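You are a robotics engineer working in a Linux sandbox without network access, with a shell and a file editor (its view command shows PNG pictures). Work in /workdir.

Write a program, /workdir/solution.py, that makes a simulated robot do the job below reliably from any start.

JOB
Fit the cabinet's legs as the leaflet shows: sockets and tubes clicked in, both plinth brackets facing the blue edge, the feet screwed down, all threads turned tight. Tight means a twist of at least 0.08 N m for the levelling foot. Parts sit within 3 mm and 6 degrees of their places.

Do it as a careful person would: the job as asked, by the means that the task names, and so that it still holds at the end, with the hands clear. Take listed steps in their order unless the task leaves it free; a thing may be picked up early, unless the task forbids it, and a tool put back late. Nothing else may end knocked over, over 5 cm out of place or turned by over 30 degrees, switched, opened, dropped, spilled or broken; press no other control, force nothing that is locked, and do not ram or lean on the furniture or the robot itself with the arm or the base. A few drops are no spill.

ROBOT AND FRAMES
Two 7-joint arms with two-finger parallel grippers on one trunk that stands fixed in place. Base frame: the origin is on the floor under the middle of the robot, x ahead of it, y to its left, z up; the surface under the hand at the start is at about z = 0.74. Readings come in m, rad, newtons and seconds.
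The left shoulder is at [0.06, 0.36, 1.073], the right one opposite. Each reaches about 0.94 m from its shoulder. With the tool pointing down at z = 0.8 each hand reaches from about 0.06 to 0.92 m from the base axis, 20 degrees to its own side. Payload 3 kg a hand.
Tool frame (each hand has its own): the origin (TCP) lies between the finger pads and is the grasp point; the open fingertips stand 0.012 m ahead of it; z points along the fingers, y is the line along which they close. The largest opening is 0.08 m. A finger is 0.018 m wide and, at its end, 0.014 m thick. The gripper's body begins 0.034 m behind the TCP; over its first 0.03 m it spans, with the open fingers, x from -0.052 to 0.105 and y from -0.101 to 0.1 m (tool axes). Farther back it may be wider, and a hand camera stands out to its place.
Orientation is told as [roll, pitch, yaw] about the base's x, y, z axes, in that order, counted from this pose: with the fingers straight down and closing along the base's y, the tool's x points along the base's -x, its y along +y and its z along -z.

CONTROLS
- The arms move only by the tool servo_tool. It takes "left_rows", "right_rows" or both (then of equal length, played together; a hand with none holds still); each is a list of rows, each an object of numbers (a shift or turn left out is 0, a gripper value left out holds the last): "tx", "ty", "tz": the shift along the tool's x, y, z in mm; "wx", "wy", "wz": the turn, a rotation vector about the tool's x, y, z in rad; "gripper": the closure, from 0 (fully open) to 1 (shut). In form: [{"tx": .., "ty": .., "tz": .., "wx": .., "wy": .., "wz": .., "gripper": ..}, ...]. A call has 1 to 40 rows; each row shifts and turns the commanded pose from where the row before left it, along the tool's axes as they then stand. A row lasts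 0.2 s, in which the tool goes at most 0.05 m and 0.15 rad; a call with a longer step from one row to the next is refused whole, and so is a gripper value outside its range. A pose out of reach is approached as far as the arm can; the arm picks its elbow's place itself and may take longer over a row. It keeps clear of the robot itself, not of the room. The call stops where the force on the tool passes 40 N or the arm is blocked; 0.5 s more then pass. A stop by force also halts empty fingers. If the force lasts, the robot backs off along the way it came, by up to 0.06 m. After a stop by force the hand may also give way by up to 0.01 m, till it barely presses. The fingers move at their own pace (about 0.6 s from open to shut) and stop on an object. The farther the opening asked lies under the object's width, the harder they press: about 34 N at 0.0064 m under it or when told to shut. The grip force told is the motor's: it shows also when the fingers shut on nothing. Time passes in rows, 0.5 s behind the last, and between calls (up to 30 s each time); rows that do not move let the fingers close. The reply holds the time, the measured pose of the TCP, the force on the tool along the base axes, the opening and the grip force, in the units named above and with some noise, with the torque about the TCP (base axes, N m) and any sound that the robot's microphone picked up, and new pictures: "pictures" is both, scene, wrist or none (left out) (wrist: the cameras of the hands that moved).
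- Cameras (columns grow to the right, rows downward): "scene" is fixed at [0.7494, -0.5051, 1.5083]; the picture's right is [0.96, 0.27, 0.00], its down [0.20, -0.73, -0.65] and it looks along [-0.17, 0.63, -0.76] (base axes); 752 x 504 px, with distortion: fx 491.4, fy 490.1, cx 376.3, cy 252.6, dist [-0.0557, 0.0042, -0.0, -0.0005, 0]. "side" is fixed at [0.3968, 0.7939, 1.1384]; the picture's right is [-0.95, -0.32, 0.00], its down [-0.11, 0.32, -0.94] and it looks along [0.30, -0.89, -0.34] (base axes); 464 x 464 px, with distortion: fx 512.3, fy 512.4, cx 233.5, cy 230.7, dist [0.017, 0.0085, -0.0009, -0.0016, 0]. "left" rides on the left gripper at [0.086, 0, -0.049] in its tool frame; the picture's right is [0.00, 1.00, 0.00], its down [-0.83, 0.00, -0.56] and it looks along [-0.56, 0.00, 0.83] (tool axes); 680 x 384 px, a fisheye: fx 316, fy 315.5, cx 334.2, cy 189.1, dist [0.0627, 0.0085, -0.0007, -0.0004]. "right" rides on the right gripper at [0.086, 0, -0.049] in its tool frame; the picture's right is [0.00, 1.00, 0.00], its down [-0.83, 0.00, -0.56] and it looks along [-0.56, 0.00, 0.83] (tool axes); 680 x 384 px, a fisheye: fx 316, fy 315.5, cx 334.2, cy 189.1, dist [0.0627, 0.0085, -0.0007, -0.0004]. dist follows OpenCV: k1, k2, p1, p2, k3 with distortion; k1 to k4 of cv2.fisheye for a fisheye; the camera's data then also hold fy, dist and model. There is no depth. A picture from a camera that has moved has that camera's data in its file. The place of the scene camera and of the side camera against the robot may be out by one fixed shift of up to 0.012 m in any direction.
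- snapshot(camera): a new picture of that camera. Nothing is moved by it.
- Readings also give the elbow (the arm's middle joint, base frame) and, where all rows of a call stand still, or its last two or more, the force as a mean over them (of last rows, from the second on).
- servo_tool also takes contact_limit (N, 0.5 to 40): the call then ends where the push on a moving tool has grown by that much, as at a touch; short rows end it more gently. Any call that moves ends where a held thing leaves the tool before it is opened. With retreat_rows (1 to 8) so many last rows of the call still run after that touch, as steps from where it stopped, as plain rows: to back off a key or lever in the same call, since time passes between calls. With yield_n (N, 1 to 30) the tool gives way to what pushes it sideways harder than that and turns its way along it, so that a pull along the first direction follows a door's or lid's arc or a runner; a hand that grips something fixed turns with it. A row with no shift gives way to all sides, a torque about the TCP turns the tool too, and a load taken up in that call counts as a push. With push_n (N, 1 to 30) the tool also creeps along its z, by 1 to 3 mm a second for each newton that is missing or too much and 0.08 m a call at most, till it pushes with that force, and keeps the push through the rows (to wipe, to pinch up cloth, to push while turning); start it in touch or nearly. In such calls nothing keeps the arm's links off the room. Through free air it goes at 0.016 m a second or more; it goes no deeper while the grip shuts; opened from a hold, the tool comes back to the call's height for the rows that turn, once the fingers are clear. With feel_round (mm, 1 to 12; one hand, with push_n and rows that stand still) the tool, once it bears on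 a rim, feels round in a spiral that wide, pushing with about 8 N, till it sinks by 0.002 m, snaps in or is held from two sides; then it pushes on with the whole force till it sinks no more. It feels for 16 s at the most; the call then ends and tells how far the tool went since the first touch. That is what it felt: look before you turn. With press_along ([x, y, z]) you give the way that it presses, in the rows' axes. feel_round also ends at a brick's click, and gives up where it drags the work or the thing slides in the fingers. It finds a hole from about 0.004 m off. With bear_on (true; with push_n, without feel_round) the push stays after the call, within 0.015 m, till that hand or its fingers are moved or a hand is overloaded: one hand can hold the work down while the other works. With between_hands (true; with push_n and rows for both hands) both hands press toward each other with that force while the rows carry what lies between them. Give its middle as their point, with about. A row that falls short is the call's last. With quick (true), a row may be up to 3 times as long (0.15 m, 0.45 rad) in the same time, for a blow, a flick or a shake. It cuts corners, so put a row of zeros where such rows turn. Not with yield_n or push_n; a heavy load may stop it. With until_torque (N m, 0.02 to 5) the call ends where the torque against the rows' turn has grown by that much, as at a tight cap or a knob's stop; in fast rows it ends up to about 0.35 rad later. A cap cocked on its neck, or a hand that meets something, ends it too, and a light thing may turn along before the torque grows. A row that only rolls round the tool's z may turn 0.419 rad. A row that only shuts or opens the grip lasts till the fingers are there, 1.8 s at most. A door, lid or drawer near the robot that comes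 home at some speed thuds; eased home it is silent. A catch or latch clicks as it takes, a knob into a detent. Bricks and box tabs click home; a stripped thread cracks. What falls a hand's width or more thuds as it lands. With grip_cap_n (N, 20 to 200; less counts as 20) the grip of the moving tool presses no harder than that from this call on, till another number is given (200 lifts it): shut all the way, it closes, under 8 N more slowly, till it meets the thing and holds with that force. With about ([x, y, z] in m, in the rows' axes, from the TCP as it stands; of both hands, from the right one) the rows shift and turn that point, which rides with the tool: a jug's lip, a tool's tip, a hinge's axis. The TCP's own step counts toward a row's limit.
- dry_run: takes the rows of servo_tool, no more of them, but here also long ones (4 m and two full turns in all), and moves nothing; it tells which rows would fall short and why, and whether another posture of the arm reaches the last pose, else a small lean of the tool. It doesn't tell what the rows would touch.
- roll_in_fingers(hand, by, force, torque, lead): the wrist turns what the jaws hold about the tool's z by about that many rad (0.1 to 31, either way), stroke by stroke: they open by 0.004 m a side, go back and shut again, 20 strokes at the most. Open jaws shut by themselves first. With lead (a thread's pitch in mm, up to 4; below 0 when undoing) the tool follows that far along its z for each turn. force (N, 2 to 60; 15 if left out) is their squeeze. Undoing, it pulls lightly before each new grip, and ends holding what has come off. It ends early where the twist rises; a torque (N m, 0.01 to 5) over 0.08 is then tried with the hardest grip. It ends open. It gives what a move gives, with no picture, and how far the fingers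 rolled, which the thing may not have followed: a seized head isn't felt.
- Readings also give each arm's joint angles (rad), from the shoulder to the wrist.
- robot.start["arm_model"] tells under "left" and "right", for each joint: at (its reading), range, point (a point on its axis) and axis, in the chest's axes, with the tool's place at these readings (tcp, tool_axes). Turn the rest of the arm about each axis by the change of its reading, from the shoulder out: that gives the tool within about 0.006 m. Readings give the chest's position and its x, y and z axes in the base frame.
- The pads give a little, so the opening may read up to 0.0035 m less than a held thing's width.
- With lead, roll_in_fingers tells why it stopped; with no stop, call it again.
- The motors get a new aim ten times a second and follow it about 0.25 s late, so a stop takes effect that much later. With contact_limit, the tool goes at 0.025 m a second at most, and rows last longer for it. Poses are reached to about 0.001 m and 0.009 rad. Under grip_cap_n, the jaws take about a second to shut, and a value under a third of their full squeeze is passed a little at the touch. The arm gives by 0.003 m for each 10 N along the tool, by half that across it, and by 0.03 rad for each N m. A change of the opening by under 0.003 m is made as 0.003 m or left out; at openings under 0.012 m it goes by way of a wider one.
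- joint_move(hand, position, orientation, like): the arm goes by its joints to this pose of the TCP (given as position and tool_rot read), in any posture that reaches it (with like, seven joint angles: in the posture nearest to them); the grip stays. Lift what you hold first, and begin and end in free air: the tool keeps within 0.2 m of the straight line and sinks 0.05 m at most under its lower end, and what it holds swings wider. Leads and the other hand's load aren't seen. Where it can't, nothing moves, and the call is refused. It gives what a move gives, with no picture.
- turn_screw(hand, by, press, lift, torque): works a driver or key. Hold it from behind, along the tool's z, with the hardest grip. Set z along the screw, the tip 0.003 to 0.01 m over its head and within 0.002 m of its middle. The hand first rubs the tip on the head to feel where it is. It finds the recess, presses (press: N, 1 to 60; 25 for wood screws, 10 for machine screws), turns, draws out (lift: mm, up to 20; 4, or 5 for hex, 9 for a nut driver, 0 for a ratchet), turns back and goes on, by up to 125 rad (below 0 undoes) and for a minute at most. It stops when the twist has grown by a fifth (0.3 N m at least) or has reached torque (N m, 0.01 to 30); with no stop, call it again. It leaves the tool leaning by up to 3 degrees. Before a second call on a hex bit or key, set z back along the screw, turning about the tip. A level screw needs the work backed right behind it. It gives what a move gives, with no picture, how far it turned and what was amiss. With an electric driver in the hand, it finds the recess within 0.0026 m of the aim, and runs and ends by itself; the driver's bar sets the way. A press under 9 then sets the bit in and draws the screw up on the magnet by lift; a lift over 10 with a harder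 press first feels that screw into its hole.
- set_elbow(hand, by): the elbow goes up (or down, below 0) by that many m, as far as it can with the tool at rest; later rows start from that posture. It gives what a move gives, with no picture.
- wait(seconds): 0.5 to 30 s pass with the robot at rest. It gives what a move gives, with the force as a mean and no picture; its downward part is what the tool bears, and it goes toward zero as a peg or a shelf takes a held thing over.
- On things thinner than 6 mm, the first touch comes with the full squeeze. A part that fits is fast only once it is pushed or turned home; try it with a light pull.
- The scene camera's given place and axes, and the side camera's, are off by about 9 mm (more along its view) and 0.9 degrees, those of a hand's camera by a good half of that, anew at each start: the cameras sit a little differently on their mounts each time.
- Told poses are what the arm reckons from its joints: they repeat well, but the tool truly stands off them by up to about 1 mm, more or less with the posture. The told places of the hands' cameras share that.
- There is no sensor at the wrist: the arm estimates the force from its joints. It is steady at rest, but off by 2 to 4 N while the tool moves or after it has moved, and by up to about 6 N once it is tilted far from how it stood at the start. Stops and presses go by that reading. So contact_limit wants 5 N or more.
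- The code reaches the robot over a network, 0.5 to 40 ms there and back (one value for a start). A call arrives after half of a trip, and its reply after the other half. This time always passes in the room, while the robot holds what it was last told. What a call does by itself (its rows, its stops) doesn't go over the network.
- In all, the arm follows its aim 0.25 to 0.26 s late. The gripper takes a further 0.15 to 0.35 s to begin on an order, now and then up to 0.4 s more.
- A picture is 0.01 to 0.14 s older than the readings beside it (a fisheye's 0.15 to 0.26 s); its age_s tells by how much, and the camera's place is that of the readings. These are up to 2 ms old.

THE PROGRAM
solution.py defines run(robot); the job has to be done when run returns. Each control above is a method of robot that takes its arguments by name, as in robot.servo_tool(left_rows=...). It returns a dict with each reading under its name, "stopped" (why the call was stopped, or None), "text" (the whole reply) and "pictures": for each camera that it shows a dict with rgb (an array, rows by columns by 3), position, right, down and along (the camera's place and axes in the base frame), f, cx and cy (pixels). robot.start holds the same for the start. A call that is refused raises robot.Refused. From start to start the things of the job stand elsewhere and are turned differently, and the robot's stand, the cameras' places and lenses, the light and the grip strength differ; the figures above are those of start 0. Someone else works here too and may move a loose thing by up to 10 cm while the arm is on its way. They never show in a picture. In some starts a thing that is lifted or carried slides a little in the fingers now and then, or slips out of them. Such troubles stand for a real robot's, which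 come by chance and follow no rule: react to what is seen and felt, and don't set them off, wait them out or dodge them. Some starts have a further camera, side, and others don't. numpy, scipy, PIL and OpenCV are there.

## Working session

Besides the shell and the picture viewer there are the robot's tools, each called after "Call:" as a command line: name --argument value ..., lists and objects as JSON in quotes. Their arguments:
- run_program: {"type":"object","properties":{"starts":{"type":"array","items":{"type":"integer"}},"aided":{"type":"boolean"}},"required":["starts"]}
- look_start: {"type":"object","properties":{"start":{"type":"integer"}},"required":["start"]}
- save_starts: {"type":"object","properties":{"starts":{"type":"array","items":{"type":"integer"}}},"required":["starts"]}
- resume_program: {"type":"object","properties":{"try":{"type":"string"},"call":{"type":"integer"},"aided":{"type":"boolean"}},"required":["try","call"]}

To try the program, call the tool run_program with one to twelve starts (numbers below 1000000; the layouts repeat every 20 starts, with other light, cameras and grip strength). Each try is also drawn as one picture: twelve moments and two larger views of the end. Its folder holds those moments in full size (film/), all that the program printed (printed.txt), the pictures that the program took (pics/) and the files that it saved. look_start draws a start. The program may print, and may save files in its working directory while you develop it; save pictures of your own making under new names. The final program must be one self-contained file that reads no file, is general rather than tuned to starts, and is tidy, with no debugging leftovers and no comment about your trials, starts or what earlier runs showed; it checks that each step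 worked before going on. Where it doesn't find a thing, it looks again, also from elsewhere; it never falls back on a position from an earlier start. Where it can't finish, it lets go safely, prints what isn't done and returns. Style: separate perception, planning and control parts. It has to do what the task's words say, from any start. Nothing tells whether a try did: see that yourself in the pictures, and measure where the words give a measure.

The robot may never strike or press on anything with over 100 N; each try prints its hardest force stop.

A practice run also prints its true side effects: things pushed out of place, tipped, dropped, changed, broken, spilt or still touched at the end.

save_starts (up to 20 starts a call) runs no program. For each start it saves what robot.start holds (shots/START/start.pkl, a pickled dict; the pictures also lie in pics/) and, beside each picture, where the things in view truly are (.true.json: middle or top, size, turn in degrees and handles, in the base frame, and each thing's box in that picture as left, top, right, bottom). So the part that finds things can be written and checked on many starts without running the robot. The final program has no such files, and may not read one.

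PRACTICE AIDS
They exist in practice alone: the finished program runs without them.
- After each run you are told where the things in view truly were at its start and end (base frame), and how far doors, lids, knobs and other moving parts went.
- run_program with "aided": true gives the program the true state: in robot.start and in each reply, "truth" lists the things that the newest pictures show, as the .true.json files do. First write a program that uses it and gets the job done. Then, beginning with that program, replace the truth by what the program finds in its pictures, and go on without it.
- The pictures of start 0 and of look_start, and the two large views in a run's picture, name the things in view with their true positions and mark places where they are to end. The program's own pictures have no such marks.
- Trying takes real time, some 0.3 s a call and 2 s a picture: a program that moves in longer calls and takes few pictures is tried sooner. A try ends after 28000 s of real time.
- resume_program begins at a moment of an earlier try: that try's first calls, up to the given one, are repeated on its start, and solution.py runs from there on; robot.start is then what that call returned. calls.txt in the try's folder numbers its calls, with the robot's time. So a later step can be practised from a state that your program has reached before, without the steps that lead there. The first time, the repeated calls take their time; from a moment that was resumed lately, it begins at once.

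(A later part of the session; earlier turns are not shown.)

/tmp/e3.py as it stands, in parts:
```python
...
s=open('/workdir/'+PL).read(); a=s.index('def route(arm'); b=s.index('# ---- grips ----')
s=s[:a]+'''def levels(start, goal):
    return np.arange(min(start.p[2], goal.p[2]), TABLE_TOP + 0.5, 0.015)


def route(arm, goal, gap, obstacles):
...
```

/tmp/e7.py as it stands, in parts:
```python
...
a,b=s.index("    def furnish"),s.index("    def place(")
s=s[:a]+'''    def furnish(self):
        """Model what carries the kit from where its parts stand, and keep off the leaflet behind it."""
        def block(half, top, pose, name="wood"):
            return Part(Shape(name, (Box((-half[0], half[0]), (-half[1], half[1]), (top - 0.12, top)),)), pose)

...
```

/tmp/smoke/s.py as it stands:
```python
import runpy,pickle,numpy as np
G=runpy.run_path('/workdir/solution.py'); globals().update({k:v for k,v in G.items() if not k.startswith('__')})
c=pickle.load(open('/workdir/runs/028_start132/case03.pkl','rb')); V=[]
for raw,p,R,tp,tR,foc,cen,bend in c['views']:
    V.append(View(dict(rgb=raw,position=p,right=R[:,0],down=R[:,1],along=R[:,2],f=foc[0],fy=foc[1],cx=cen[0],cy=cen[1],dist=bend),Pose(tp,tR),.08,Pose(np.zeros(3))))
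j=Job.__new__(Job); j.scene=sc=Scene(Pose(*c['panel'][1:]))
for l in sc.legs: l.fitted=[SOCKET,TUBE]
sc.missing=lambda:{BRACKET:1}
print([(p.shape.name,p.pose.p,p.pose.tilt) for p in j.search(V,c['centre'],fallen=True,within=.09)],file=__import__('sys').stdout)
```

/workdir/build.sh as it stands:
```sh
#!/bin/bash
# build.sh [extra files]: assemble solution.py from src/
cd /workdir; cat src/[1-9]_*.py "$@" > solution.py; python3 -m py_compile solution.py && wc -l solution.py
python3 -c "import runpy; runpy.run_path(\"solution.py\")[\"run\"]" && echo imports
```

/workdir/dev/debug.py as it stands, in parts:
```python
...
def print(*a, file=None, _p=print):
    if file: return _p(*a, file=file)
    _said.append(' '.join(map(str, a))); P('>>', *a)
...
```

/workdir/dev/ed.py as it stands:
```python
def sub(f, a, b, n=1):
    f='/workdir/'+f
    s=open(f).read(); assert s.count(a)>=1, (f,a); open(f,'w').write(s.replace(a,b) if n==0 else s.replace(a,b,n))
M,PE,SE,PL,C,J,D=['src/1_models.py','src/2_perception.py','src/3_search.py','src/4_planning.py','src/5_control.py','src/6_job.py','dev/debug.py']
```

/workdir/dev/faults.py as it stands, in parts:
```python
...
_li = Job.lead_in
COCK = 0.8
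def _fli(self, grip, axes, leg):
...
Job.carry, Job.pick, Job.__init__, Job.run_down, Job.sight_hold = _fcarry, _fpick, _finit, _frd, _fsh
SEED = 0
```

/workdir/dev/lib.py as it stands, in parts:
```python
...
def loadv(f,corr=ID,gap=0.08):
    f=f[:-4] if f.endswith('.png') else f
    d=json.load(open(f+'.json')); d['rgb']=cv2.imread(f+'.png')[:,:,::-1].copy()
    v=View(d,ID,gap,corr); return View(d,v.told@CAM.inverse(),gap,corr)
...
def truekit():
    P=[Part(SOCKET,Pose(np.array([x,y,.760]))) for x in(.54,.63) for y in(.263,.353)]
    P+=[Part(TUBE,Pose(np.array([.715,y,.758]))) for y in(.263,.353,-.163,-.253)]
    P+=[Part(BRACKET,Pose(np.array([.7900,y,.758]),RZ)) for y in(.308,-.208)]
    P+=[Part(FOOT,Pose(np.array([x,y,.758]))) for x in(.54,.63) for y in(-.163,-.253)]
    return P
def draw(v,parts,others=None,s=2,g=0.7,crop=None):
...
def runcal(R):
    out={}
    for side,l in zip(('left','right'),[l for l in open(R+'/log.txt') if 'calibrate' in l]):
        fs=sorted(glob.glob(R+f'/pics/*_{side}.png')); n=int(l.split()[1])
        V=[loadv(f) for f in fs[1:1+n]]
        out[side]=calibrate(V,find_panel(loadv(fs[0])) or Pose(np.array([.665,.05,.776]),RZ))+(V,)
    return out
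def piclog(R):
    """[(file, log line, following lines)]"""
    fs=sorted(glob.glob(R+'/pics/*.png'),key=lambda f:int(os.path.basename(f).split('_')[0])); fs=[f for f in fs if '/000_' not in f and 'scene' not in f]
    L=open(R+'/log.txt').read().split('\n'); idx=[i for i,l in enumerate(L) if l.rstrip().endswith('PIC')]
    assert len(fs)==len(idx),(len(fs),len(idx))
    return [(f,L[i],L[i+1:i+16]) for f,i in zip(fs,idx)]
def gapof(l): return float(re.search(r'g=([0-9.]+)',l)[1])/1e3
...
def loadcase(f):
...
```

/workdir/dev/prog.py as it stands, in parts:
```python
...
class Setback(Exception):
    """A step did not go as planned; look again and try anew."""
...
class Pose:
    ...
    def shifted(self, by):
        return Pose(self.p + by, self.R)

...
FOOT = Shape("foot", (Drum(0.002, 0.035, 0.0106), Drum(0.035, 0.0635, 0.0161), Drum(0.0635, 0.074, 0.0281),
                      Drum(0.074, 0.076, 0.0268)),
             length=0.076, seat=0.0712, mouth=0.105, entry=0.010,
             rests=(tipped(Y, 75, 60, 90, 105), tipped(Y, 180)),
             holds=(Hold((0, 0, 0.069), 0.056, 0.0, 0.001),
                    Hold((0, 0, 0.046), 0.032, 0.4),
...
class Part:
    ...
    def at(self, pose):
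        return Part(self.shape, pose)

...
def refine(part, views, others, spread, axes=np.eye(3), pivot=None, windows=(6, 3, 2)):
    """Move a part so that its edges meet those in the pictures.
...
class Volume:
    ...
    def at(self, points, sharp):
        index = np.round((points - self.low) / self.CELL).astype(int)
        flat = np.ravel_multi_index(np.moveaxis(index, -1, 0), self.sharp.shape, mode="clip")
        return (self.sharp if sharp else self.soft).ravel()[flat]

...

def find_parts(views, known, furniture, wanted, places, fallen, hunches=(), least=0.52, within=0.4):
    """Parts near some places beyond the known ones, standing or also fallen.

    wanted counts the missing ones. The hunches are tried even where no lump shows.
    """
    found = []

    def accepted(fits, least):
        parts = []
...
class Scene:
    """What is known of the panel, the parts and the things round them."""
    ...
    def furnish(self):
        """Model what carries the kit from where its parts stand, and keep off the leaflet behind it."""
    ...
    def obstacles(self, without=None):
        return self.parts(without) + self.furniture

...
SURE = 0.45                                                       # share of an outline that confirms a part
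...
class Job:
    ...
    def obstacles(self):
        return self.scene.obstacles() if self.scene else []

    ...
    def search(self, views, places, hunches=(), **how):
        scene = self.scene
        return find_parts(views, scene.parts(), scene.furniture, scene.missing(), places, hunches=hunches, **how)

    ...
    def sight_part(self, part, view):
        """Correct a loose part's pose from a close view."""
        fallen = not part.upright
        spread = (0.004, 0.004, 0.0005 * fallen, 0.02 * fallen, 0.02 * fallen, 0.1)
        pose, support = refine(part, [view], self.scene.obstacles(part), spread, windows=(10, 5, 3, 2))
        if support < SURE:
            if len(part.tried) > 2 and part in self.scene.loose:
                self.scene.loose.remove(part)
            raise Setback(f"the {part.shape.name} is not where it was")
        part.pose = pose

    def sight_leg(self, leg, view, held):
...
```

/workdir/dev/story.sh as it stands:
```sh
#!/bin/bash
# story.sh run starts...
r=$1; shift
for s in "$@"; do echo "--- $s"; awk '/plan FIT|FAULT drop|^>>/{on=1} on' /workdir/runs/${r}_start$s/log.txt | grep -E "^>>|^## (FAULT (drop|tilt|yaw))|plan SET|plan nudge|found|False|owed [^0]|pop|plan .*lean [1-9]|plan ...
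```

```bash
cd /workdir/dev; grep -n "sight_part foot" ../runs/031_start136/log.txt | head -7 | cut -c1-160; cat > t40.py <<'EOF'
from lib import *
R='/workdir/runs/031_start136'; cal=runcal(R); PL=piclog(R)
X_=[x for x in PL if 'approach' in x[1] and 'sight_part foot' in x[2][0]]
ims=[]
for f,l,aft in X_[:1]+X_[5:6]:
    print(l[:120]); v=loadv(f,cal['left'][0],gapof(l))
    K=[p.at(p.pose.shifted(cal['left'][1].p-[.665,.05,.776])) for p in truekit() if p.shape is FOOT]
    ims.append(draw(v,K[2:3],K,s=1))
cv2.imwrite('/tmp/a.png',np.hstack(ims)[:,:,::-1])
EOF
python3 t40.py; grep -n -B12 -m1 "plan SET take a bracket" ../runs/031_start136/log.txt | sed 's/q=\[[^]]*\]//' | cut -c1-150
```

```text
314:     sight_part foot d=[ 1.2 -0.6  0. ] rot=[ 0.  0. -0.] sup=0.27 true-fit [0.6 1.7 1.8] tilt 0 yaw -90.0
332:     sight_part foot d=[ 0.9 -0.6  0. ] rot=[0. 0. 0.] sup=0.24 true-fit [1.1 1.5 1.8] tilt 0 yaw -90.0
350:     sight_part foot d=[ 1.3 -0.3  0. ] rot=[0. 0. 0.] sup=0.25 true-fit [0.8 1.7 2.2] tilt 0 yaw -90.0
375:     sight_part foot d=[ 1.7 -0.2  0. ] rot=[ 0.  0. -0.] sup=0.32 true-fit [0.6 1.3 2. ] tilt 0 yaw -90.0
393:     sight_part foot d=[1.3 0.2 0. ] rot=[0. 0. 0.] sup=0.33 true-fit [0.9 1.  1.8] tilt 0 yaw -90.0
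413:     sight_part foot d=[1.1 0.8 0. ] rot=[0. 0. 0.] sup=0.50 true-fit [0.9 0.3 1.2] tilt 0 yaw -90.0
 626.7 l move<approach          p=[ 629.4 -132.8  875. ] r=[  0.1 -29.9 -90. ] F=[-0.1  0.   2.2] g=70.0/0 q=[ 0.1  0.6 
 797.5 l move<approach          p=[ 627.9 -133.1  877.2] r=[ -0.3 -30.  -89.9] F=[ 0.7 -0.3  1.8] g=70.0/0 q=[ 0.2  0.6 
300- 595.5 r move<nudge             p=[501.7 -23.6 880.7] r=[-41.  -20.7   7.9] F=[-1.7 -0.3  3. ] g=0.0/31    
301- 598.8 r creep<nudge            p=[523.2 -61.4 838.5] r=[-40.9 -20.7   7.8] F=[-3.6  0.7  2.9] g=0.0/32    
302- 600.1 r settle_at<nudge        p=[530.9 -51.3 837.8] r=[-41.  -20.7   7.8] F=[-3.9  0.   1.9] g=0.0/32    
303- 602.4 r creep<nudge            p=[537.2 -37.8 839.2] r=[-40.3 -20.8   7.6] F=[-5.7  0.2  4.4] g=0.0/31    
304- 605.4 r nudge<square           p=[501.8 -22.5 879.5] r=[-41.2 -20.7   7.9] F=[-3.8 -0.7  1.4] g=0.0/31    
305- 608.0 r move<look_round        p=[527.8 -63.9 991.5] r=[-0.1 -7.6 15.5] F=[-1.1 -3.2  0.9] g=80.1/0    PIC
306- 611.3 r park<make_way          p=[ 442.3 -480.7 1072.3] r=[0.1 0.1 0. ] F=[-1.1 -0.4  1.8] g=80.1/0    
307- 614.4 r move<look_round        p=[547.4 -91.5 991.2] r=[-0.1 -7.5 55.3] F=[-1.2  0.3  0.2] g=80.1/0    PIC
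308- 617.8 r move<look_round        p=[529.6 -29.7 991.8] r=[  0.   -7.2 -24.3] F=[-2.4 -1.3  2.8] g=80.1/0    PIC
309-     entered bracket n=3 sup=0.82 over seat [-0.2 -1.2 -0.2] yaw -0.7 true-fit [-0.1  1.   2.5] tilt 0 yaw -90.0
310-== fit bracket leg 1 True owed 0 calls 259 t 617.8
311- 622.4 r park<make_way          p=[ 442.6 -480.3 1073.5] r=[ 0.2  0.  -0.1] F=[-2.1  0.2  0.2] g=80.1/0    
312:  plan SET take a bracket 4.0s left [ 628.1 -164.1  794.2] tilt 0 lean 30 skew 30 w 56 -> [531.1 328.8 777.9] tilt 60 lean 30
```

View /tmp/a.png

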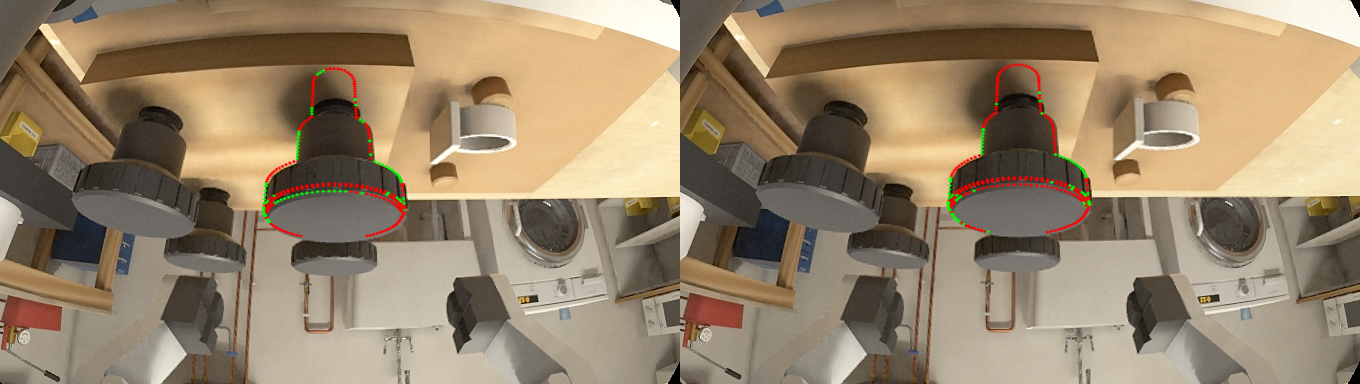

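```bash
cd /workdir/dev; cat > /tmp/e.py <<'EOF'
import sys; sys.path.insert(0,'/workdir/dev')
from ed import *
sub(J,'''        """Correct a loose part's pose from a close view."""
        fallen = not part.upright
        spread = (0.004, 0.004, 0.0005 * fallen, 0.02 * fallen, 0.02 * fallen, 0.1)
        pose, support = refine(part, [view], self.scene.obstacles(part), spread, windows=(10, 5, 3, 2))
        if support < SURE:
            if len(part.tried) > 2 and part in self.scene.loose:
                self.scene.loose.remove(part)
            raise Setback(f"the {part.shape.name} is not where it was")
        part.pose = pose
''','''        """Correct a loose part's pose from a close view; its height only if it does not fit otherwise."""
        fallen = not part.upright
        for rise in (0.0005 * fallen, 0.002):
            spread = (0.004, 0.004, rise, 0.02 * fallen, 0.02 * fallen, 0.1)
            pose, support = refine(part, [view], self.scene.obstacles(part), spread, windows=(10, 5, 3, 2))
            if support > SURE:
                part.pose = pose
                return
        if len(part.tried) > 2 and part in self.scene.loose:
            self.scene.loose.remove(part)
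        raise Setback(f"the {part.shape.name} is not where it was")
''')
EOF
python3 /tmp/e.py; cat > t41.py <<'EOF'
from lib import *
R='/workdir/runs/031_start136'; cal=runcal(R); PL=piclog(R)
sc=Scene(cal['left'][1]); sc.loose=[p.at(p.pose.shifted(cal['left'][1].p-[.665,.05,.776])) for p in truekit() if p.shape is FOOT]; sc.furnish()
print(cal['left'][1].p*1e3,cal['left'][0].p*1e3)
for f,l,aft in [x for x in PL if 'approach' in x[1] and 'sight_part foot' in x[2][0]][:6]:
    v=loadv(f,cal['left'][0],gapof(l)); p=sc.loose[2]
    print([('%.2f'%s,q.p*1e3) for q,s in (refine(p,[v],sc.obstacles(p),(.004,.004,r,0,0,.1),windows=(10,5,3,2)) for r in (0,.002))])
EOF
python3 t41.py; grep -h "sight_part" ../runs/02[6-7]*/log.txt ../runs/03[01]*/log.txt | grep -oE "sight_part \w+|sup=[0-9.]+" | paste - - | awk '{split($3,a,"="); if(a[2]<0.62) print $2,a[2]}' | sort | uniq -c | head -40
```

```text
[663.56  48.65 773.72] [-0.32  5.76 10.31]
[('0.32', array([ 629.67, -164.62,  755.72])), ('0.62', array([ 629.44, -161.69,  758.39]))]
[('0.25', array([ 628.97, -165.08,  755.72])), ('0.65', array([ 629.02, -161.86,  758.09]))]
[('0.25', array([ 629.19, -164.78,  755.72])), ('0.65', array([ 629.4 , -161.7 ,  758.11]))]
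[('0.33', array([ 629.51, -164.6 ,  755.72])), ('0.65', array([ 629.41, -161.64,  758.02]))]
[('0.24', array([ 629.15, -164.63,  755.72])), ('0.65', array([ 629.29, -161.34,  758.21]))]
[('0.25', array([ 629.22, -164.85,  755.72])), ('0.69', array([ 629.35, -161.71,  758.02]))]
      3 bracket 0.00
      1 bracket 0.05
      1 bracket 0.06
      1 bracket 0.17
      1 bracket 0.39
      1 bracket 0.40
      1 bracket 0.42
      2 bracket 0.50
      1 bracket 0.61
      1 foot 0.24
      1 foot 0.25
      1 foot 0.27
      1 foot 0.32
      1 foot 0.33
      1 foot 0.34
      2 foot 0.50
      1 foot 0.56
      1 foot 0.60
      1 socket 0.51
```

```bash
cd /workdir; python3 - <<'EOF'
import glob,re,numpy as np
seen={}
for R in sorted(glob.glob('runs/0[23]*/log.txt')):
    L=[l for l in open(R) if 'calibrate' in l]
    if len(L)<2: continue
    seen[R.split('start')[1].split('/')[0]]=[np.array(re.findall(r'\[(.*?)\]',l)[2].split(),float)-[665,50,776] for l in L[:2]]
A=np.array(list(seen.values())); np.set_printoptions(precision=2,suppress=True)
print(len(A),'\nmean',A.mean(0),'\nstd',A.std(0),'\nmin',A.min(0),'\nmax',A.max(0))
EOF
cp -r src src_031; ./build.sh dev/debug.py dev/faults.py; cd dev; python3 t19.py | tail -2
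```

```text
41 
mean [[-0.   -0.02 -1.  ]
 [ 0.21 -0.27 -1.53]] 
std [[0.89 1.06 0.83]
 [0.88 0.86 0.64]] 
min [[-1.7 -2.  -2.3]
 [-1.2 -1.7 -3. ]] 
max [[ 1.7  2.3  1.7]
 [ 2.2  1.7 -0.3]]
2151 solution.py
imports
All four legs are fitted.
225 2.9425418376922607
```

```bash
cd /workdir; sed -i 's/^COCK = 0.8/COCK = 0.3/; s/^SEED = 0/SEED = 1/' dev/faults.py; ./build.sh dev/debug.py dev/faults.py; cd /tmp/smoke; sed -i "s/j.search(V,c\['centre'\],fallen/j.search(V,c['centre'],sc.perches(c['centre'][0]),fallen/" s.py; python3 s.py
```

```text
2151 solution.py
imports
[('bracket', array([ 0.6, -0. ,  0.9]), 0.30624517479479807)]
```

Call:
run_program --starts '[140,141,142,143,144,145]' --aided true

```text
start 140: the program ran to its end; ended at 1448 s after 483 calls; force stops 0; side effects: none; picture: runs/032_start140/film.png
truly, at the start (base frame, m): plinth bracket middle [0.788, 0.308, 0.77], turned -90.0 degrees; plinth bracket middle [0.788, -0.208, 0.77], turned -90.0 degrees; leg socket middle [0.54, 0.263, 0.783], turned -90.0 degrees; leg socket middle [0.63, 0.263, 0.783], turned -90.0 degrees; leg socket middle [0.54, 0.353, 0.783], turned -90.0 degrees; leg socket middle [0.63, 0.353, 0.783], turned -90.0 degrees; leg tube middle [0.715, 0.263, 0.808], turned -90.0 degrees; leg tube middle [0.715, 0.353, 0.808], turned -90.0 degrees; leg tube middle [0.715, -0.163, 0.808], turned -90.0 degrees; leg tube middle [0.715, -0.253, 0.808], turned -90.0 degrees; levelling foot middle [0.54, -0.163, 0.796], turned -90.0 degrees; levelling foot middle [0.63, -0.163, 0.796], turned -90.0 degrees; levelling foot middle [0.54, -0.253, 0.796], turned -90.0 degrees; levelling foot middle [0.63, -0.253, 0.796], turned -90.0 degrees; cabinet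 floor panel middle [0.665, 0.05, 0.767], turned -90.0 degrees; cabinet legs board middle [0.66, 0.05, 0.76], turned -90.0 degrees
truly, at the end (base frame, m): plinth bracket middle [0.572, -0.05, 0.823], turned -90.0 degrees; plinth bracket middle [0.574, 0.15, 0.823], turned -89.0 degrees; leg socket middle [0.754, -0.05, 0.788], turned -89.0 degrees; leg socket middle [0.574, -0.05, 0.788], turned -150.0 degrees; leg socket middle [0.575, 0.15, 0.788], turned -91.0 degrees; leg socket middle [0.755, 0.15, 0.788], turned -106.0 degrees; leg tube middle [0.574, -0.05, 0.831], turned 26.0 degrees; leg tube middle [0.755, 0.15, 0.831], turned -86.0 degrees; leg tube middle [0.754, -0.05, 0.831], turned -89.0 degrees; leg tube middle [0.575, 0.15, 0.831], turned -87.0 degrees; levelling foot middle [0.755, 0.15, 0.885], turned -72.0 degrees; levelling foot middle [0.754, -0.05, 0.885], turned 3.0 degrees; levelling foot middle [0.574, -0.05, 0.885], turned -87.0 degrees; levelling foot middle [0.575, 0.15, 0.885], turned -87.0 degrees
3 setbacks; All four legs are fitted.

start 141: the program ran to its end; ended at 1316 s after 438 calls; force stops 0; side effects: none; picture: runs/032_start141/film.png
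truly, at the start (base frame, m): plinth bracket middle [0.788, 0.308, 0.77], turned -90.0 degrees; plinth bracket middle [0.788, -0.208, 0.77], turned -90.0 degrees; leg socket middle [0.54, 0.263, 0.783], turned -90.0 degrees; leg socket middle [0.63, 0.263, 0.783], turned -90.0 degrees; leg socket middle [0.54, 0.353, 0.783], turned -90.0 degrees; leg socket middle [0.63, 0.353, 0.783], turned -90.0 degrees; leg tube middle [0.715, 0.263, 0.808], turned -90.0 degrees; leg tube middle [0.715, 0.353, 0.808], turned -90.0 degrees; leg tube middle [0.715, -0.163, 0.808], turned -90.0 degrees; leg tube middle [0.715, -0.253, 0.808], turned -90.0 degrees; levelling foot middle [0.54, -0.163, 0.796], turned -90.0 degrees; levelling foot middle [0.63, -0.163, 0.796], turned -90.0 degrees; levelling foot middle [0.54, -0.253, 0.796], turned -90.0 degrees; levelling foot middle [0.63, -0.253, 0.796], turned -90.0 degrees; cabinet floor panel middle [0.665, 0.05, 0.767], turned -90.0 degrees; cabinet legs board middle [0.66, 0.05, 0.76], turned -90.0 degrees
truly, at the end (base frame, m): plinth bracket middle [0.573, 0.15, 0.823], turned -92.0 degrees; plinth bracket middle [0.572, -0.05, 0.823], turned -90.0 degrees; leg socket middle [0.754, -0.051, 0.787], turned -150.0 degrees; leg socket middle [0.574, -0.05, 0.788], turned -150.0 degrees; leg socket middle [0.575, 0.15, 0.787], turned -90.0 degrees; leg socket middle [0.755, 0.149, 0.788], turned -98.0 degrees; leg tube middle [0.755, 0.149, 0.831], turned -93.0 degrees; leg tube middle [0.575, 0.15, 0.831], turned -86.0 degrees; leg tube middle [0.754, -0.051, 0.831], turned -90.0 degrees; leg tube middle [0.574, -0.05, 0.831], turned -85.0 degrees; levelling foot middle [0.755, 0.149, 0.885], turned -72.0 degrees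; levelling foot middle [0.754, -0.051, 0.885], turned -68.0 degrees; levelling foot middle [0.574, -0.05, 0.885], turned -85.0 degrees; levelling foot middle [0.575, 0.15, 0.885], turned -84.0 degrees
3 setbacks; All four legs are fitted.

start 142: the program ran to its end; ended at 1730 s after 672 calls; force stops 1, the hardest at 40 N; side effects: none; picture: runs/032_start142/film.png
truly, at the start (base frame, m): plinth bracket middle [0.788, 0.308, 0.77], turned -90.0 degrees; plinth bracket middle [0.788, -0.208, 0.77], turned -90.0 degrees; leg socket middle [0.54, 0.263, 0.783], turned -90.0 degrees; leg socket middle [0.63, 0.263, 0.783], turned -90.0 degrees; leg socket middle [0.54, 0.353, 0.783], turned -90.0 degrees; leg socket middle [0.63, 0.353, 0.783], turned -90.0 degrees; leg tube middle [0.715, 0.263, 0.808], turned -90.0 degrees; leg tube middle [0.715, 0.353, 0.808], turned -90.0 degrees; leg tube middle [0.715, -0.163, 0.808], turned -90.0 degrees; leg tube middle [0.715, -0.253, 0.808], turned -90.0 degrees; levelling foot middle [0.54, -0.163, 0.796], turned -90.0 degrees; levelling foot middle [0.63, -0.163, 0.796], turned -90.0 degrees; levelling foot middle [0.54, -0.253, 0.796], turned -90.0 degrees; levelling foot middle [0.63, -0.253, 0.796], turned -90.0 degrees; cabinet floor panel middle [0.665, 0.05, 0.767], turned -90.0 degrees; cabinet legs board middle [0.66, 0.05, 0.76], turned -90.0 degrees
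truly, at the end (base frame, m): plinth bracket middle [0.788, 0.308, 0.77], turned -90.0 degrees; plinth bracket middle [0.573, -0.05, 0.823], turned -93.0 degrees; leg socket middle [0.755, -0.051, 0.787], turned -91.0 degrees; leg socket middle [0.575, -0.05, 0.788], turned -178.0 degrees; leg socket middle [0.576, 0.15, 0.788], turned -90.0 degrees; leg socket middle [0.756, 0.149, 0.788], turned -105.0 degrees; leg tube middle [0.756, 0.149, 0.831], turned -89.0 degrees; leg tube middle [0.575, -0.05, 0.831], turned -106.0 degrees; leg tube middle [0.679, -0.205, 0.774], turned 0.0 degrees; leg tube middle [0.755, -0.051, 0.831], turned -90.0 degrees; levelling foot middle [0.755, -0.051, 0.885], turned 56.0 degrees; levelling foot middle [0.756, 0.149, 0.885], turned -86.0 degrees; levelling foot middle [0.575, -0.05, 0.885], turned -87.0 degrees; levelling foot middle [0.63, -0.253, 0.796], turned -90.0 degrees
12 setbacks; Not done: tube on leg 2, bracket on leg 2, foot on leg 2

start 143: the program ran to its end; ended at 1357 s after 426 calls; force stops 1, the hardest at 40 N; side effects: none; picture: runs/032_start143/film.png
truly, at the start (base frame, m): plinth bracket middle [0.788, 0.308, 0.77], turned -90.0 degrees; plinth bracket middle [0.788, -0.208, 0.77], turned -90.0 degrees; leg socket middle [0.54, 0.263, 0.783], turned -90.0 degrees; leg socket middle [0.63, 0.263, 0.783], turned -90.0 degrees; leg socket middle [0.54, 0.353, 0.783], turned -90.0 degrees; leg socket middle [0.63, 0.353, 0.783], turned -90.0 degrees; leg tube middle [0.715, 0.263, 0.808], turned -90.0 degrees; leg tube middle [0.715, 0.353, 0.808], turned -90.0 degrees; leg tube middle [0.715, -0.163, 0.808], turned -90.0 degrees; leg tube middle [0.715, -0.253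, 0.808], turned -90.0 degrees; levelling foot middle [0.54, -0.163, 0.796], turned -90.0 degrees; levelling foot middle [0.63, -0.163, 0.796], turned -90.0 degrees; levelling foot middle [0.54, -0.253, 0.796], turned -90.0 degrees; levelling foot middle [0.63, -0.253, 0.796], turned -90.0 degrees; cabinet floor panel middle [0.665, 0.05, 0.767], turned -90.0 degrees; cabinet legs board middle [0.66, 0.05, 0.76], turned -90.0 degrees
truly, at the end (base frame, m): plinth bracket middle [0.572, -0.049, 0.823], turned -91.0 degrees; plinth bracket middle [0.573, 0.15, 0.823], turned -91.0 degrees; leg socket middle [0.754, -0.05, 0.788], turned -90.0 degrees; leg socket middle [0.574, -0.05, 0.788], turned -151.0 degrees; leg socket middle [0.574, 0.15, 0.787], turned -90.0 degrees; leg socket middle [0.754, 0.15, 0.788], turned -104.0 degrees; leg tube middle [0.754, 0.15, 0.831], turned -93.0 degrees; leg tube middle [0.574, 0.15, 0.831], turned -90.0 degrees; leg tube middle [0.754, -0.05, 0.831], turned -88.0 degrees; leg tube middle [0.574, -0.05, 0.831], turned -84.0 degrees; levelling foot middle [0.754, 0.15, 0.885], turned -75.0 degrees; levelling foot middle [0.754, -0.05, 0.885], turned -72.0 degrees; levelling foot middle [0.574, -0.05, 0.885], turned -85.0 degrees; levelling foot middle [0.574, 0.15, 0.885], turned -86.0 degrees
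3 setbacks; All four legs are fitted.

start 144: the program ran to its end; ended at 1299 s after 414 calls; force stops 2, the hardest at 40 N; side effects: none; picture: runs/032_start144/film.png
truly, at the start (base frame, m): plinth bracket middle [0.788, 0.308, 0.77], turned -90.0 degrees; plinth bracket middle [0.788, -0.208, 0.77], turned -90.0 degrees; leg socket middle [0.54, 0.263, 0.783], turned -90.0 degrees; leg socket middle [0.63, 0.263, 0.783], turned -90.0 degrees; leg socket middle [0.54, 0.353, 0.783], turned -90.0 degrees; leg socket middle [0.63, 0.353, 0.783], turned -90.0 degrees; leg tube middle [0.715, 0.263, 0.808], turned -90.0 degrees; leg tube middle [0.715, 0.353, 0.808], turned -90.0 degrees; leg tube middle [0.715, -0.163, 0.808], turned -90.0 degrees; leg tube middle [0.715, -0.253, 0.808], turned -90.0 degrees; levelling foot middle [0.54, -0.163, 0.796], turned -90.0 degrees; levelling foot middle [0.63, -0.163, 0.796], turned -90.0 degrees; levelling foot middle [0.54, -0.253, 0.796], turned -90.0 degrees; levelling foot middle [0.63, -0.253, 0.796], turned -90.0 degrees; cabinet floor panel middle [0.665, 0.05, 0.767], turned -90.0 degrees; cabinet legs board middle [0.66, 0.05, 0.76], turned -90.0 degrees
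truly, at the end (base frame, m): plinth bracket middle [0.573, 0.15, 0.823], turned -89.0 degrees; plinth bracket middle [0.573, -0.049, 0.823], turned -92.0 degrees; leg socket middle [0.754, -0.05, 0.788], turned -90.0 degrees; leg socket middle [0.574, -0.049, 0.788], turned -150.0 degrees; leg socket middle [0.575, 0.15, 0.787], turned -90.0 degrees; leg socket middle [0.755, 0.15, 0.788], turned -105.0 degrees; leg tube middle [0.755, 0.15, 0.831], turned -92.0 degrees; leg tube middle [0.575, 0.15, 0.831], turned -89.0 degrees; leg tube middle [0.754, -0.05, 0.831], turned -90.0 degrees; leg tube middle [0.574, -0.05, 0.831], turned -87.0 degrees; levelling foot middle [0.755, 0.15, 0.885], turned -74.0 degrees; levelling foot middle [0.754, -0.05, 0.885], turned -73.0 degrees; levelling foot middle [0.574, -0.05, 0.885], turned -87.0 degrees; levelling foot middle [0.575, 0.15, 0.885], turned -88.0 degrees
2 setbacks; All four legs are fitted.

start 145: the program ran to its end; ended at 1437 s after 483 calls; force stops 3, the hardest at 40 N; side effects: none; picture: runs/032_start145/film.png
truly, at the start (base frame, m): plinth bracket middle [0.788, 0.308, 0.77], turned -90.0 degrees; plinth bracket middle [0.788, -0.208, 0.77], turned -90.0 degrees; leg socket middle [0.54, 0.263, 0.783], turned -90.0 degrees; leg socket middle [0.63, 0.263, 0.783], turned -90.0 degrees; leg socket middle [0.54, 0.353, 0.783], turned -90.0 degrees; leg socket middle [0.63, 0.353, 0.783], turned -90.0 degrees; leg tube middle [0.715, 0.263, 0.808], turned -90.0 degrees; leg tube middle [0.715, 0.353, 0.808], turned -90.0 degrees; leg tube middle [0.715, -0.163, 0.808], turned -90.0 degrees; leg tube middle [0.715, -0.253, 0.808], turned -90.0 degrees; levelling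 foot middle [0.54, -0.163, 0.796], turned -90.0 degrees; levelling foot middle [0.63, -0.163, 0.796], turned -90.0 degrees; levelling foot middle [0.54, -0.253, 0.796], turned -90.0 degrees; levelling foot middle [0.63, -0.253, 0.796], turned -90.0 degrees; cabinet floor panel middle [0.665, 0.05, 0.767], turned -90.0 degrees; cabinet legs board middle [0.66, 0.05, 0.76], turned -90.0 degrees
truly, at the end (base frame, m): plinth bracket middle [0.573, 0.15, 0.823], turned -92.0 degrees; plinth bracket middle [0.573, -0.05, 0.823], turned -87.0 degrees; leg socket middle [0.754, -0.05, 0.787], turned -90.0 degrees; leg socket middle [0.574, -0.049, 0.788], turned -150.0 degrees; leg socket middle [0.575, 0.151, 0.787], turned -90.0 degrees; leg socket middle [0.755, 0.15, 0.788], turned -104.0 degrees; leg tube middle [0.755, 0.15, 0.831], turned -91.0 degrees; leg tube middle [0.575, 0.151, 0.831], turned -90.0 degrees; leg tube middle [0.754, -0.05, 0.831], turned -90.0 degrees; leg tube middle [0.574, -0.049, 0.831], turned -85.0 degrees; levelling foot middle [0.755, 0.15, 0.885], turned -74.0 degrees; levelling foot middle [0.754, -0.05, 0.885], turned -72.0 degrees; levelling foot middle [0.574, -0.049, 0.885], turned -87.0 degrees; levelling foot middle [0.575, 0.151, 0.885], turned -87.0 degrees
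5 setbacks; All four legs are fitted.
```

```bash
cd /workdir; W=150 dev/story.sh 032 142 | awk '/FAULT drop tube/{f=1} f' | head -40; ls runs/032_start142/film | tail -3
```

```text
## FAULT drop tube 6
>> tube on leg 3: the part slipped out of the fingers
     found tube [ 687.3 -226.5  773.9] tilt 90 sup 0.76 true-fit [-1.1  0.5 -0.1] tilt 90 yaw 0.0
     found tube [ 686.5 -126.8  773.6] tilt 90 sup 0.58 true-fit [-1.2  0.8  0.2] tilt 90 yaw 0.0
  plan nudge take a tube [  6.1 -34.5   0. ] 7.4s right gap 0.08 lean 15 y.along -0.17
     found tube [ 688.  -155.7  773.9] tilt 91 sup 0.87 true-fit [-1.9  0.7  1. ] tilt 90 yaw 1.0
     found tube [ 689.8 -255.8  773.3] tilt 90 sup 0.61 true-fit [-1.9  0.8  1. ] tilt 90 yaw 1.0
>> tube on leg 2: no way to take a tube
     found tube [ 689.4 -255.9  773.1] tilt 90 sup 0.86 true-fit [-2.   0.9  0.7] tilt 90 yaw 1.0
     found tube [ 688.1 -156.   772.8] tilt 90 sup 0.68 true-fit [-2.1  1.   1.4] tilt 90 yaw 1.0
>> tube on leg 2: no way to take a tube
     found tube [ 689.5 -256.2  773. ] tilt 90 sup 0.89 true-fit [-2.   1.2  0.8] tilt 90 yaw 1.0
     found tube [ 689.8 -255.8  772.7] tilt 90 sup 0.65 true-fit [-1.8  0.8  1.1] tilt 90 yaw 1.0
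>> tube on leg 2: no way to take a tube
== fit tube leg 2 False owed 1 calls 271 t 603.4
     found tube [ 689.3 -255.8  773.4] tilt 90 sup 0.86 true-fit [-1.8  0.8  0.6] tilt 90 yaw 1.0
     found tube [ 689.7 -255.9  772.6] tilt 90 sup 0.66 true-fit [-2.   0.9  1.2] tilt 90 yaw 1.0
>> tube on leg 2: no way to take a tube
     found tube [ 689.9 -256.3  772.6] tilt 90 sup 0.87 true-fit [-2.3  1.3  1.3] tilt 90 yaw 1.0
     found tube [ 689.9 -255.8  773. ] tilt 90 sup 0.65 true-fit [-2.   0.8  1.2] tilt 90 yaw 1.0
>> tube on leg 2: no way to take a tube
     found tube [ 688.6 -156.   773.2] tilt 90 sup 0.87 true-fit [-2.1  1.   1. ] tilt 90 yaw 1.0
     found tube [ 688.  -156.   772.9] tilt 90 sup 0.66 true-fit [-2.   1.   1.3] tilt 90 yaw 1.0
>> tube on leg 2: no way to take a tube
== fit tube leg 2 False owed 1 calls 331 t 712.3
     found tube [ 688.4 -156.1  773.1] tilt 90 sup 0.88 true-fit [-2.1  1.1  1.1] tilt 90 yaw 1.0
     found tube [ 689.8 -255.7  772.5] tilt 90 sup 0.66 true-fit [-2.   0.7  1.3] tilt 90 yaw 1.0
## FAULT drop bracket 6
>> bracket on leg 1: the part slipped out of the fingers
     found tube [ 679.4 -255.7  773.8] tilt 90 sup 0.86 true-fit [-1.3  0.7 -0. ] tilt 90 yaw 0.0
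     found bracket [ 716.8 -135.7  780.2] tilt 156 sup 0.93 true-fit [-2.5  1.1  0.8] tilt 157 yaw 83.0
     found tube [ 679.8 -255.9  773.3] tilt 90 sup 0.75 true-fit [-1.4  0.9  0.9] tilt 90 yaw 0.0
     found bracket [ 717.  -135.7  780.1] tilt 155 sup 0.66 true-fit [-2.7  0.9  0.8] tilt 157 yaw 83.0
  plan SET take a bracket 16.3s right [ 713.7 -131.9  769.2] tilt 155 lean 25 skew 180 w 7 -> [586.1 288.6 813.6] tilt 125 lean 55
>> bracket on leg 1: the fingers met something on their way to the bracket
  plan SET take a bracket 12.0s right [ 718.9 -134.1  770.1] tilt 158 lean 22 skew 180 w 7 -> [586.1 288.6 813.6] tilt 125 lean 55
>> bracket on leg 1: the fingers met something on their way to the bracket
     found bracket [ 746.6 -138.9  762.8] tilt 20 sup 0.78 true-fit [-3.4  4.4 -4.1] tilt 156 yaw 25.0
     found bracket [ 743.1 -145.2  780.5] tilt 155 sup 0.87 true-fit [-2.6  2.2  0.4] tilt 156 yaw 25.0
  plan SET take a bracket 16.3s right [ 743.6 -140.2  769.6] tilt 155 lean 25 skew 180 w 11 -> [686.3   8.7 799.8] tilt 180 lean 0
09_1166s.png
10_1504s.png
11_1730s.png
```

```bash
cd /workdir/dev; cat > t42.py <<'EOF'
from lib import *
R='/workdir/runs/032_start142'
L=open(R+'/log.txt').read().split('\n'); i=[k for k,l in enumerate(L) if 'no way to take a tube' in l][0]
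f=[re.search(r'case\d+',l)[0] for l in L[:i] if 'find_parts' in l]; print(f[-4:])
V,sc,c=loadcase(R+'/'+f[-1]+'.pkl'); V0,_,_=loadcase(R+'/'+f[-2]+'.pkl')
print([(p.shape.name,p.middle*1e3) for p in sc.loose],[[s.name for s in l.fitted] for l in sc.legs])
cv2.imwrite('/tmp/a.png',np.vstack([np.hstack([v.raw for v in V0[:2]]),np.hstack([v.raw for v in V[:2]])])[:,:,::-1])
print('\n'.join(re.sub(r'q=\[.*?\]','',l)[:170] for l in L[i-45:i+1] if 'look_round' not in l and 'recheck' not in l))
EOF
python3 t42.py
```

```text
['case03', 'case04', 'case05', 'case06']
[('foot', array([ 631.11, -164.16,  796.39])), ('foot', array([ 541.24, -164.23,  796.62])), ('foot', array([ 631.15, -254.09,  796.5 ])), ('foot', array([ 541.19, -254.11,  796.48])), ('bracket', array([ 791.16, -209.13,  769.48])), ('bracket', array([791.1 , 307.51, 769.55]))] [['socket', 'tube'], ['socket'], ['socket', 'tube'], ['socket', 'tube']]
     sight_part tube d=[ 1.6 -1.2  0. ] rot=[0. 0. 0.] sup=0.91 true-fit [-2.8  0.9  1.3] tilt 0 yaw -90.0
 436.0 l settle_at<approach     p=[717.4 351.9 881. ] r=[ 0.   0.2 -0.1] F=[-1.8  0.8  1.6] g=45.6/0    
 438.7 l creep<approach         p=[718.2 351.7 836.1] r=[ 0.1 -0.4  0. ] F=[-2.3  0.4  1.7] g=45.6/0    
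 440.3 l close_on<pick          p=[718.2 351.8 836.1] r=[ 0.1 -0.4  0. ] F=[-2.2  0.6  1.4] g=31.9/47    
 445.7 l carry<lead_in          p=[578.1 -51.3 951.5] r=[ -0.1  -0.4 -14.8] F=[-0.1 -0.1  0.3] g=31.9/47    PIC
     sight_hold tube d=[-0.8 -0.2  2. ] rot=[ 0.1 -0.1  0. ] sup=1.00 true-fit [-2.   0.3 -1.1] tilt 0 yaw -105.0 0.0s
     sight_leg socket d=[0.8 0.1 0. ] rot=[0. 0. 0.] sup=1.00 [576.8 -51.2 763.8]
 447.2 l settle_at<lead_in      p=[578.2 -52.2 892.3] r=[ -0.1  -0.4 -14.8] F=[-1.1 -0.5  0.3] g=31.9/47    
 448.1 l settle_at<lead_in      p=[578.  -50.8 892.3] r=[ -0.1  -0.4 -14.8] F=[ 0.3 -1.2 -0.8] g=31.9/47    
 467.1 l feel_in<lead_in        p=[579.2 -49.6 860.1] r=[ -0.7  -0.1 -16. ] F=[-5.8 -2.9  9. ] g=31.9/47    
 468.6 l set_gap<let_go         p=[578.9 -49.7 860.2] r=[ -0.7  -0.1 -16. ] F=[-1.1  0.3  0. ] g=46.1/0    
 470.1 l let_go<lead_in         p=[580.9 -44.8 916. ] r=[ -0.3  -0.3 -16. ] F=[-1.1  2.2 -0.6] g=46.1/0    PIC
     entered tube n=1 sup=0.95 over seat [-0.3  0.9  0.9] yaw 163.9 true-fit [-1.5  1.2  0.2] tilt 0 yaw -106.0
  plan work press the tube 0.3s left [576.5 -50.2 831.8] tilt 0 lean 0 skew 0 w 32 
 471.4 l move<click_in          p=[576.8 -51.5 913.3] r=[  0.6   0.3 -23.7] F=[-0.6 -0.1 -0.5] g=16.1/0    
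 472.5 l settle_at<click_in     p=[576.5 -51.4 897.7] r=[ -0.1   0.  -23.6] F=[-0.3 -1.6  1.1] g=16.1/0    
 475.0 l push<click_in          p=[577.  -52.4 893.5] r=[ -0.1  -0.6 -23.6] F=[-1.7  0.6 29.5] g=16.1/1  snap  
 480.9 l push<click_in          p=[574.3 -49.3 901.6] r=[ -0.3  -0.2 -23.8] F=[-1.  -1.8  0.1] g=16.1/0    
== fit tube leg 1 True owed 0 calls 206 t 480.9
 487.3 l park<make_way          p=[ 440.9  480.5 1073.7] r=[-0.2 -0.1 -0.2] F=[-0.1 -0.8 -0.8] g=79.7/0    
  plan nudge take a tube [  6.1 -34.5   0. ] 7.4s right gap 0.08 lean 15 y.along -0.17
 491.2 r move<nudge             p=[ 640.8 -102.8  867.4] r=[15.  -0.1 90.2] F=[-0.1  0.8 -0.7] g=79.9/0    
 494.5 r creep<nudge            p=[ 626.1 -103.7  808. ] r=[15.  -0.1 90.2] F=[1.2 0.4 1.4] g=79.9/0    
 495.7 r settle_at<nudge        p=[ 627.8 -110.6  808.2] r=[14.9 -0.1 89.7] F=[0.9 2.8 0.9] g=79.9/0    
 500.7 r creep<nudge            p=[ 633.6 -145.2  808. ] r=[15.3  0.3 89.8] F=[-0.7  1.3  1. ] g=79.9/0    
 503.2 r nudge<bring            p=[ 641.5 -103.4  866.6] r=[14.9 -0.1 90.3] F=[ 0.8  0.9 -2.1] g=79.9/0    
  find_parts case05 rough 4 {'tube': 1} [ 634.6 -147.4  775.8] 1.5s
     found tube [ 688.  -155.7  773.9] tilt 91 sup 0.87 true-fit [-1.9  0.7  1. ] tilt 90 yaw 1.0
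  find_parts case06  5 {'tube': 1} [ 688.9 -205.7  773. ] 5.0s
     found tube [ 689.8 -255.8  773.3] tilt 90 sup 0.61 true-fit [-1.9  0.8  1. ] tilt 90 yaw 1.0
>> tube on leg 2: no way to take a tube
```

View /tmp/a.png

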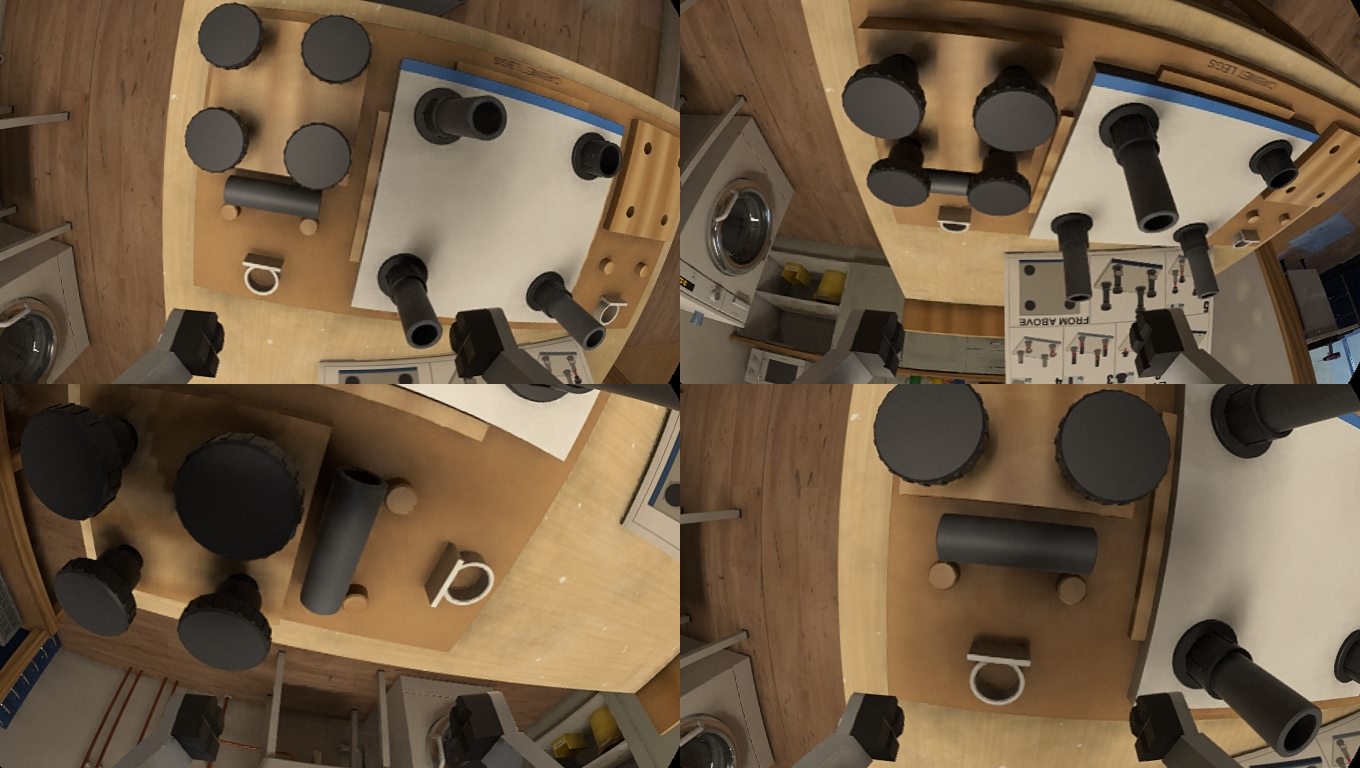

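```bash
cd /workdir && ls && ls runs | tail -15 && wc -l src/*.py && cat build.sh
```

```text
__pycache__
build.sh
dev
pics
runs
shots
solution.py
src
src_019
src_023
src_025
src_026
src_029
src_031
start0
030_start135
030_start136
030_start137
030_start138
030_start139
031_start135
031_start136
031_start137
031_start138
032_start140
032_start141
032_start142
032_start143
032_start144
032_start145
  349 src/1_models.py
  256 src/2_perception.py
  189 src/3_search.py
  520 src/4_planning.py
  218 src/5_control.py
  471 src/6_job.py
 2003 total
#!/bin/bash
# build.sh [extra files]: assemble solution.py from src/
cd /workdir; cat src/[1-9]_*.py "$@" > solution.py; python3 -m py_compile solution.py && wc -l solution.py
python3 -c "import runpy; runpy.run_path(\"solution.py\")[\"run\"]" && echo imports
```

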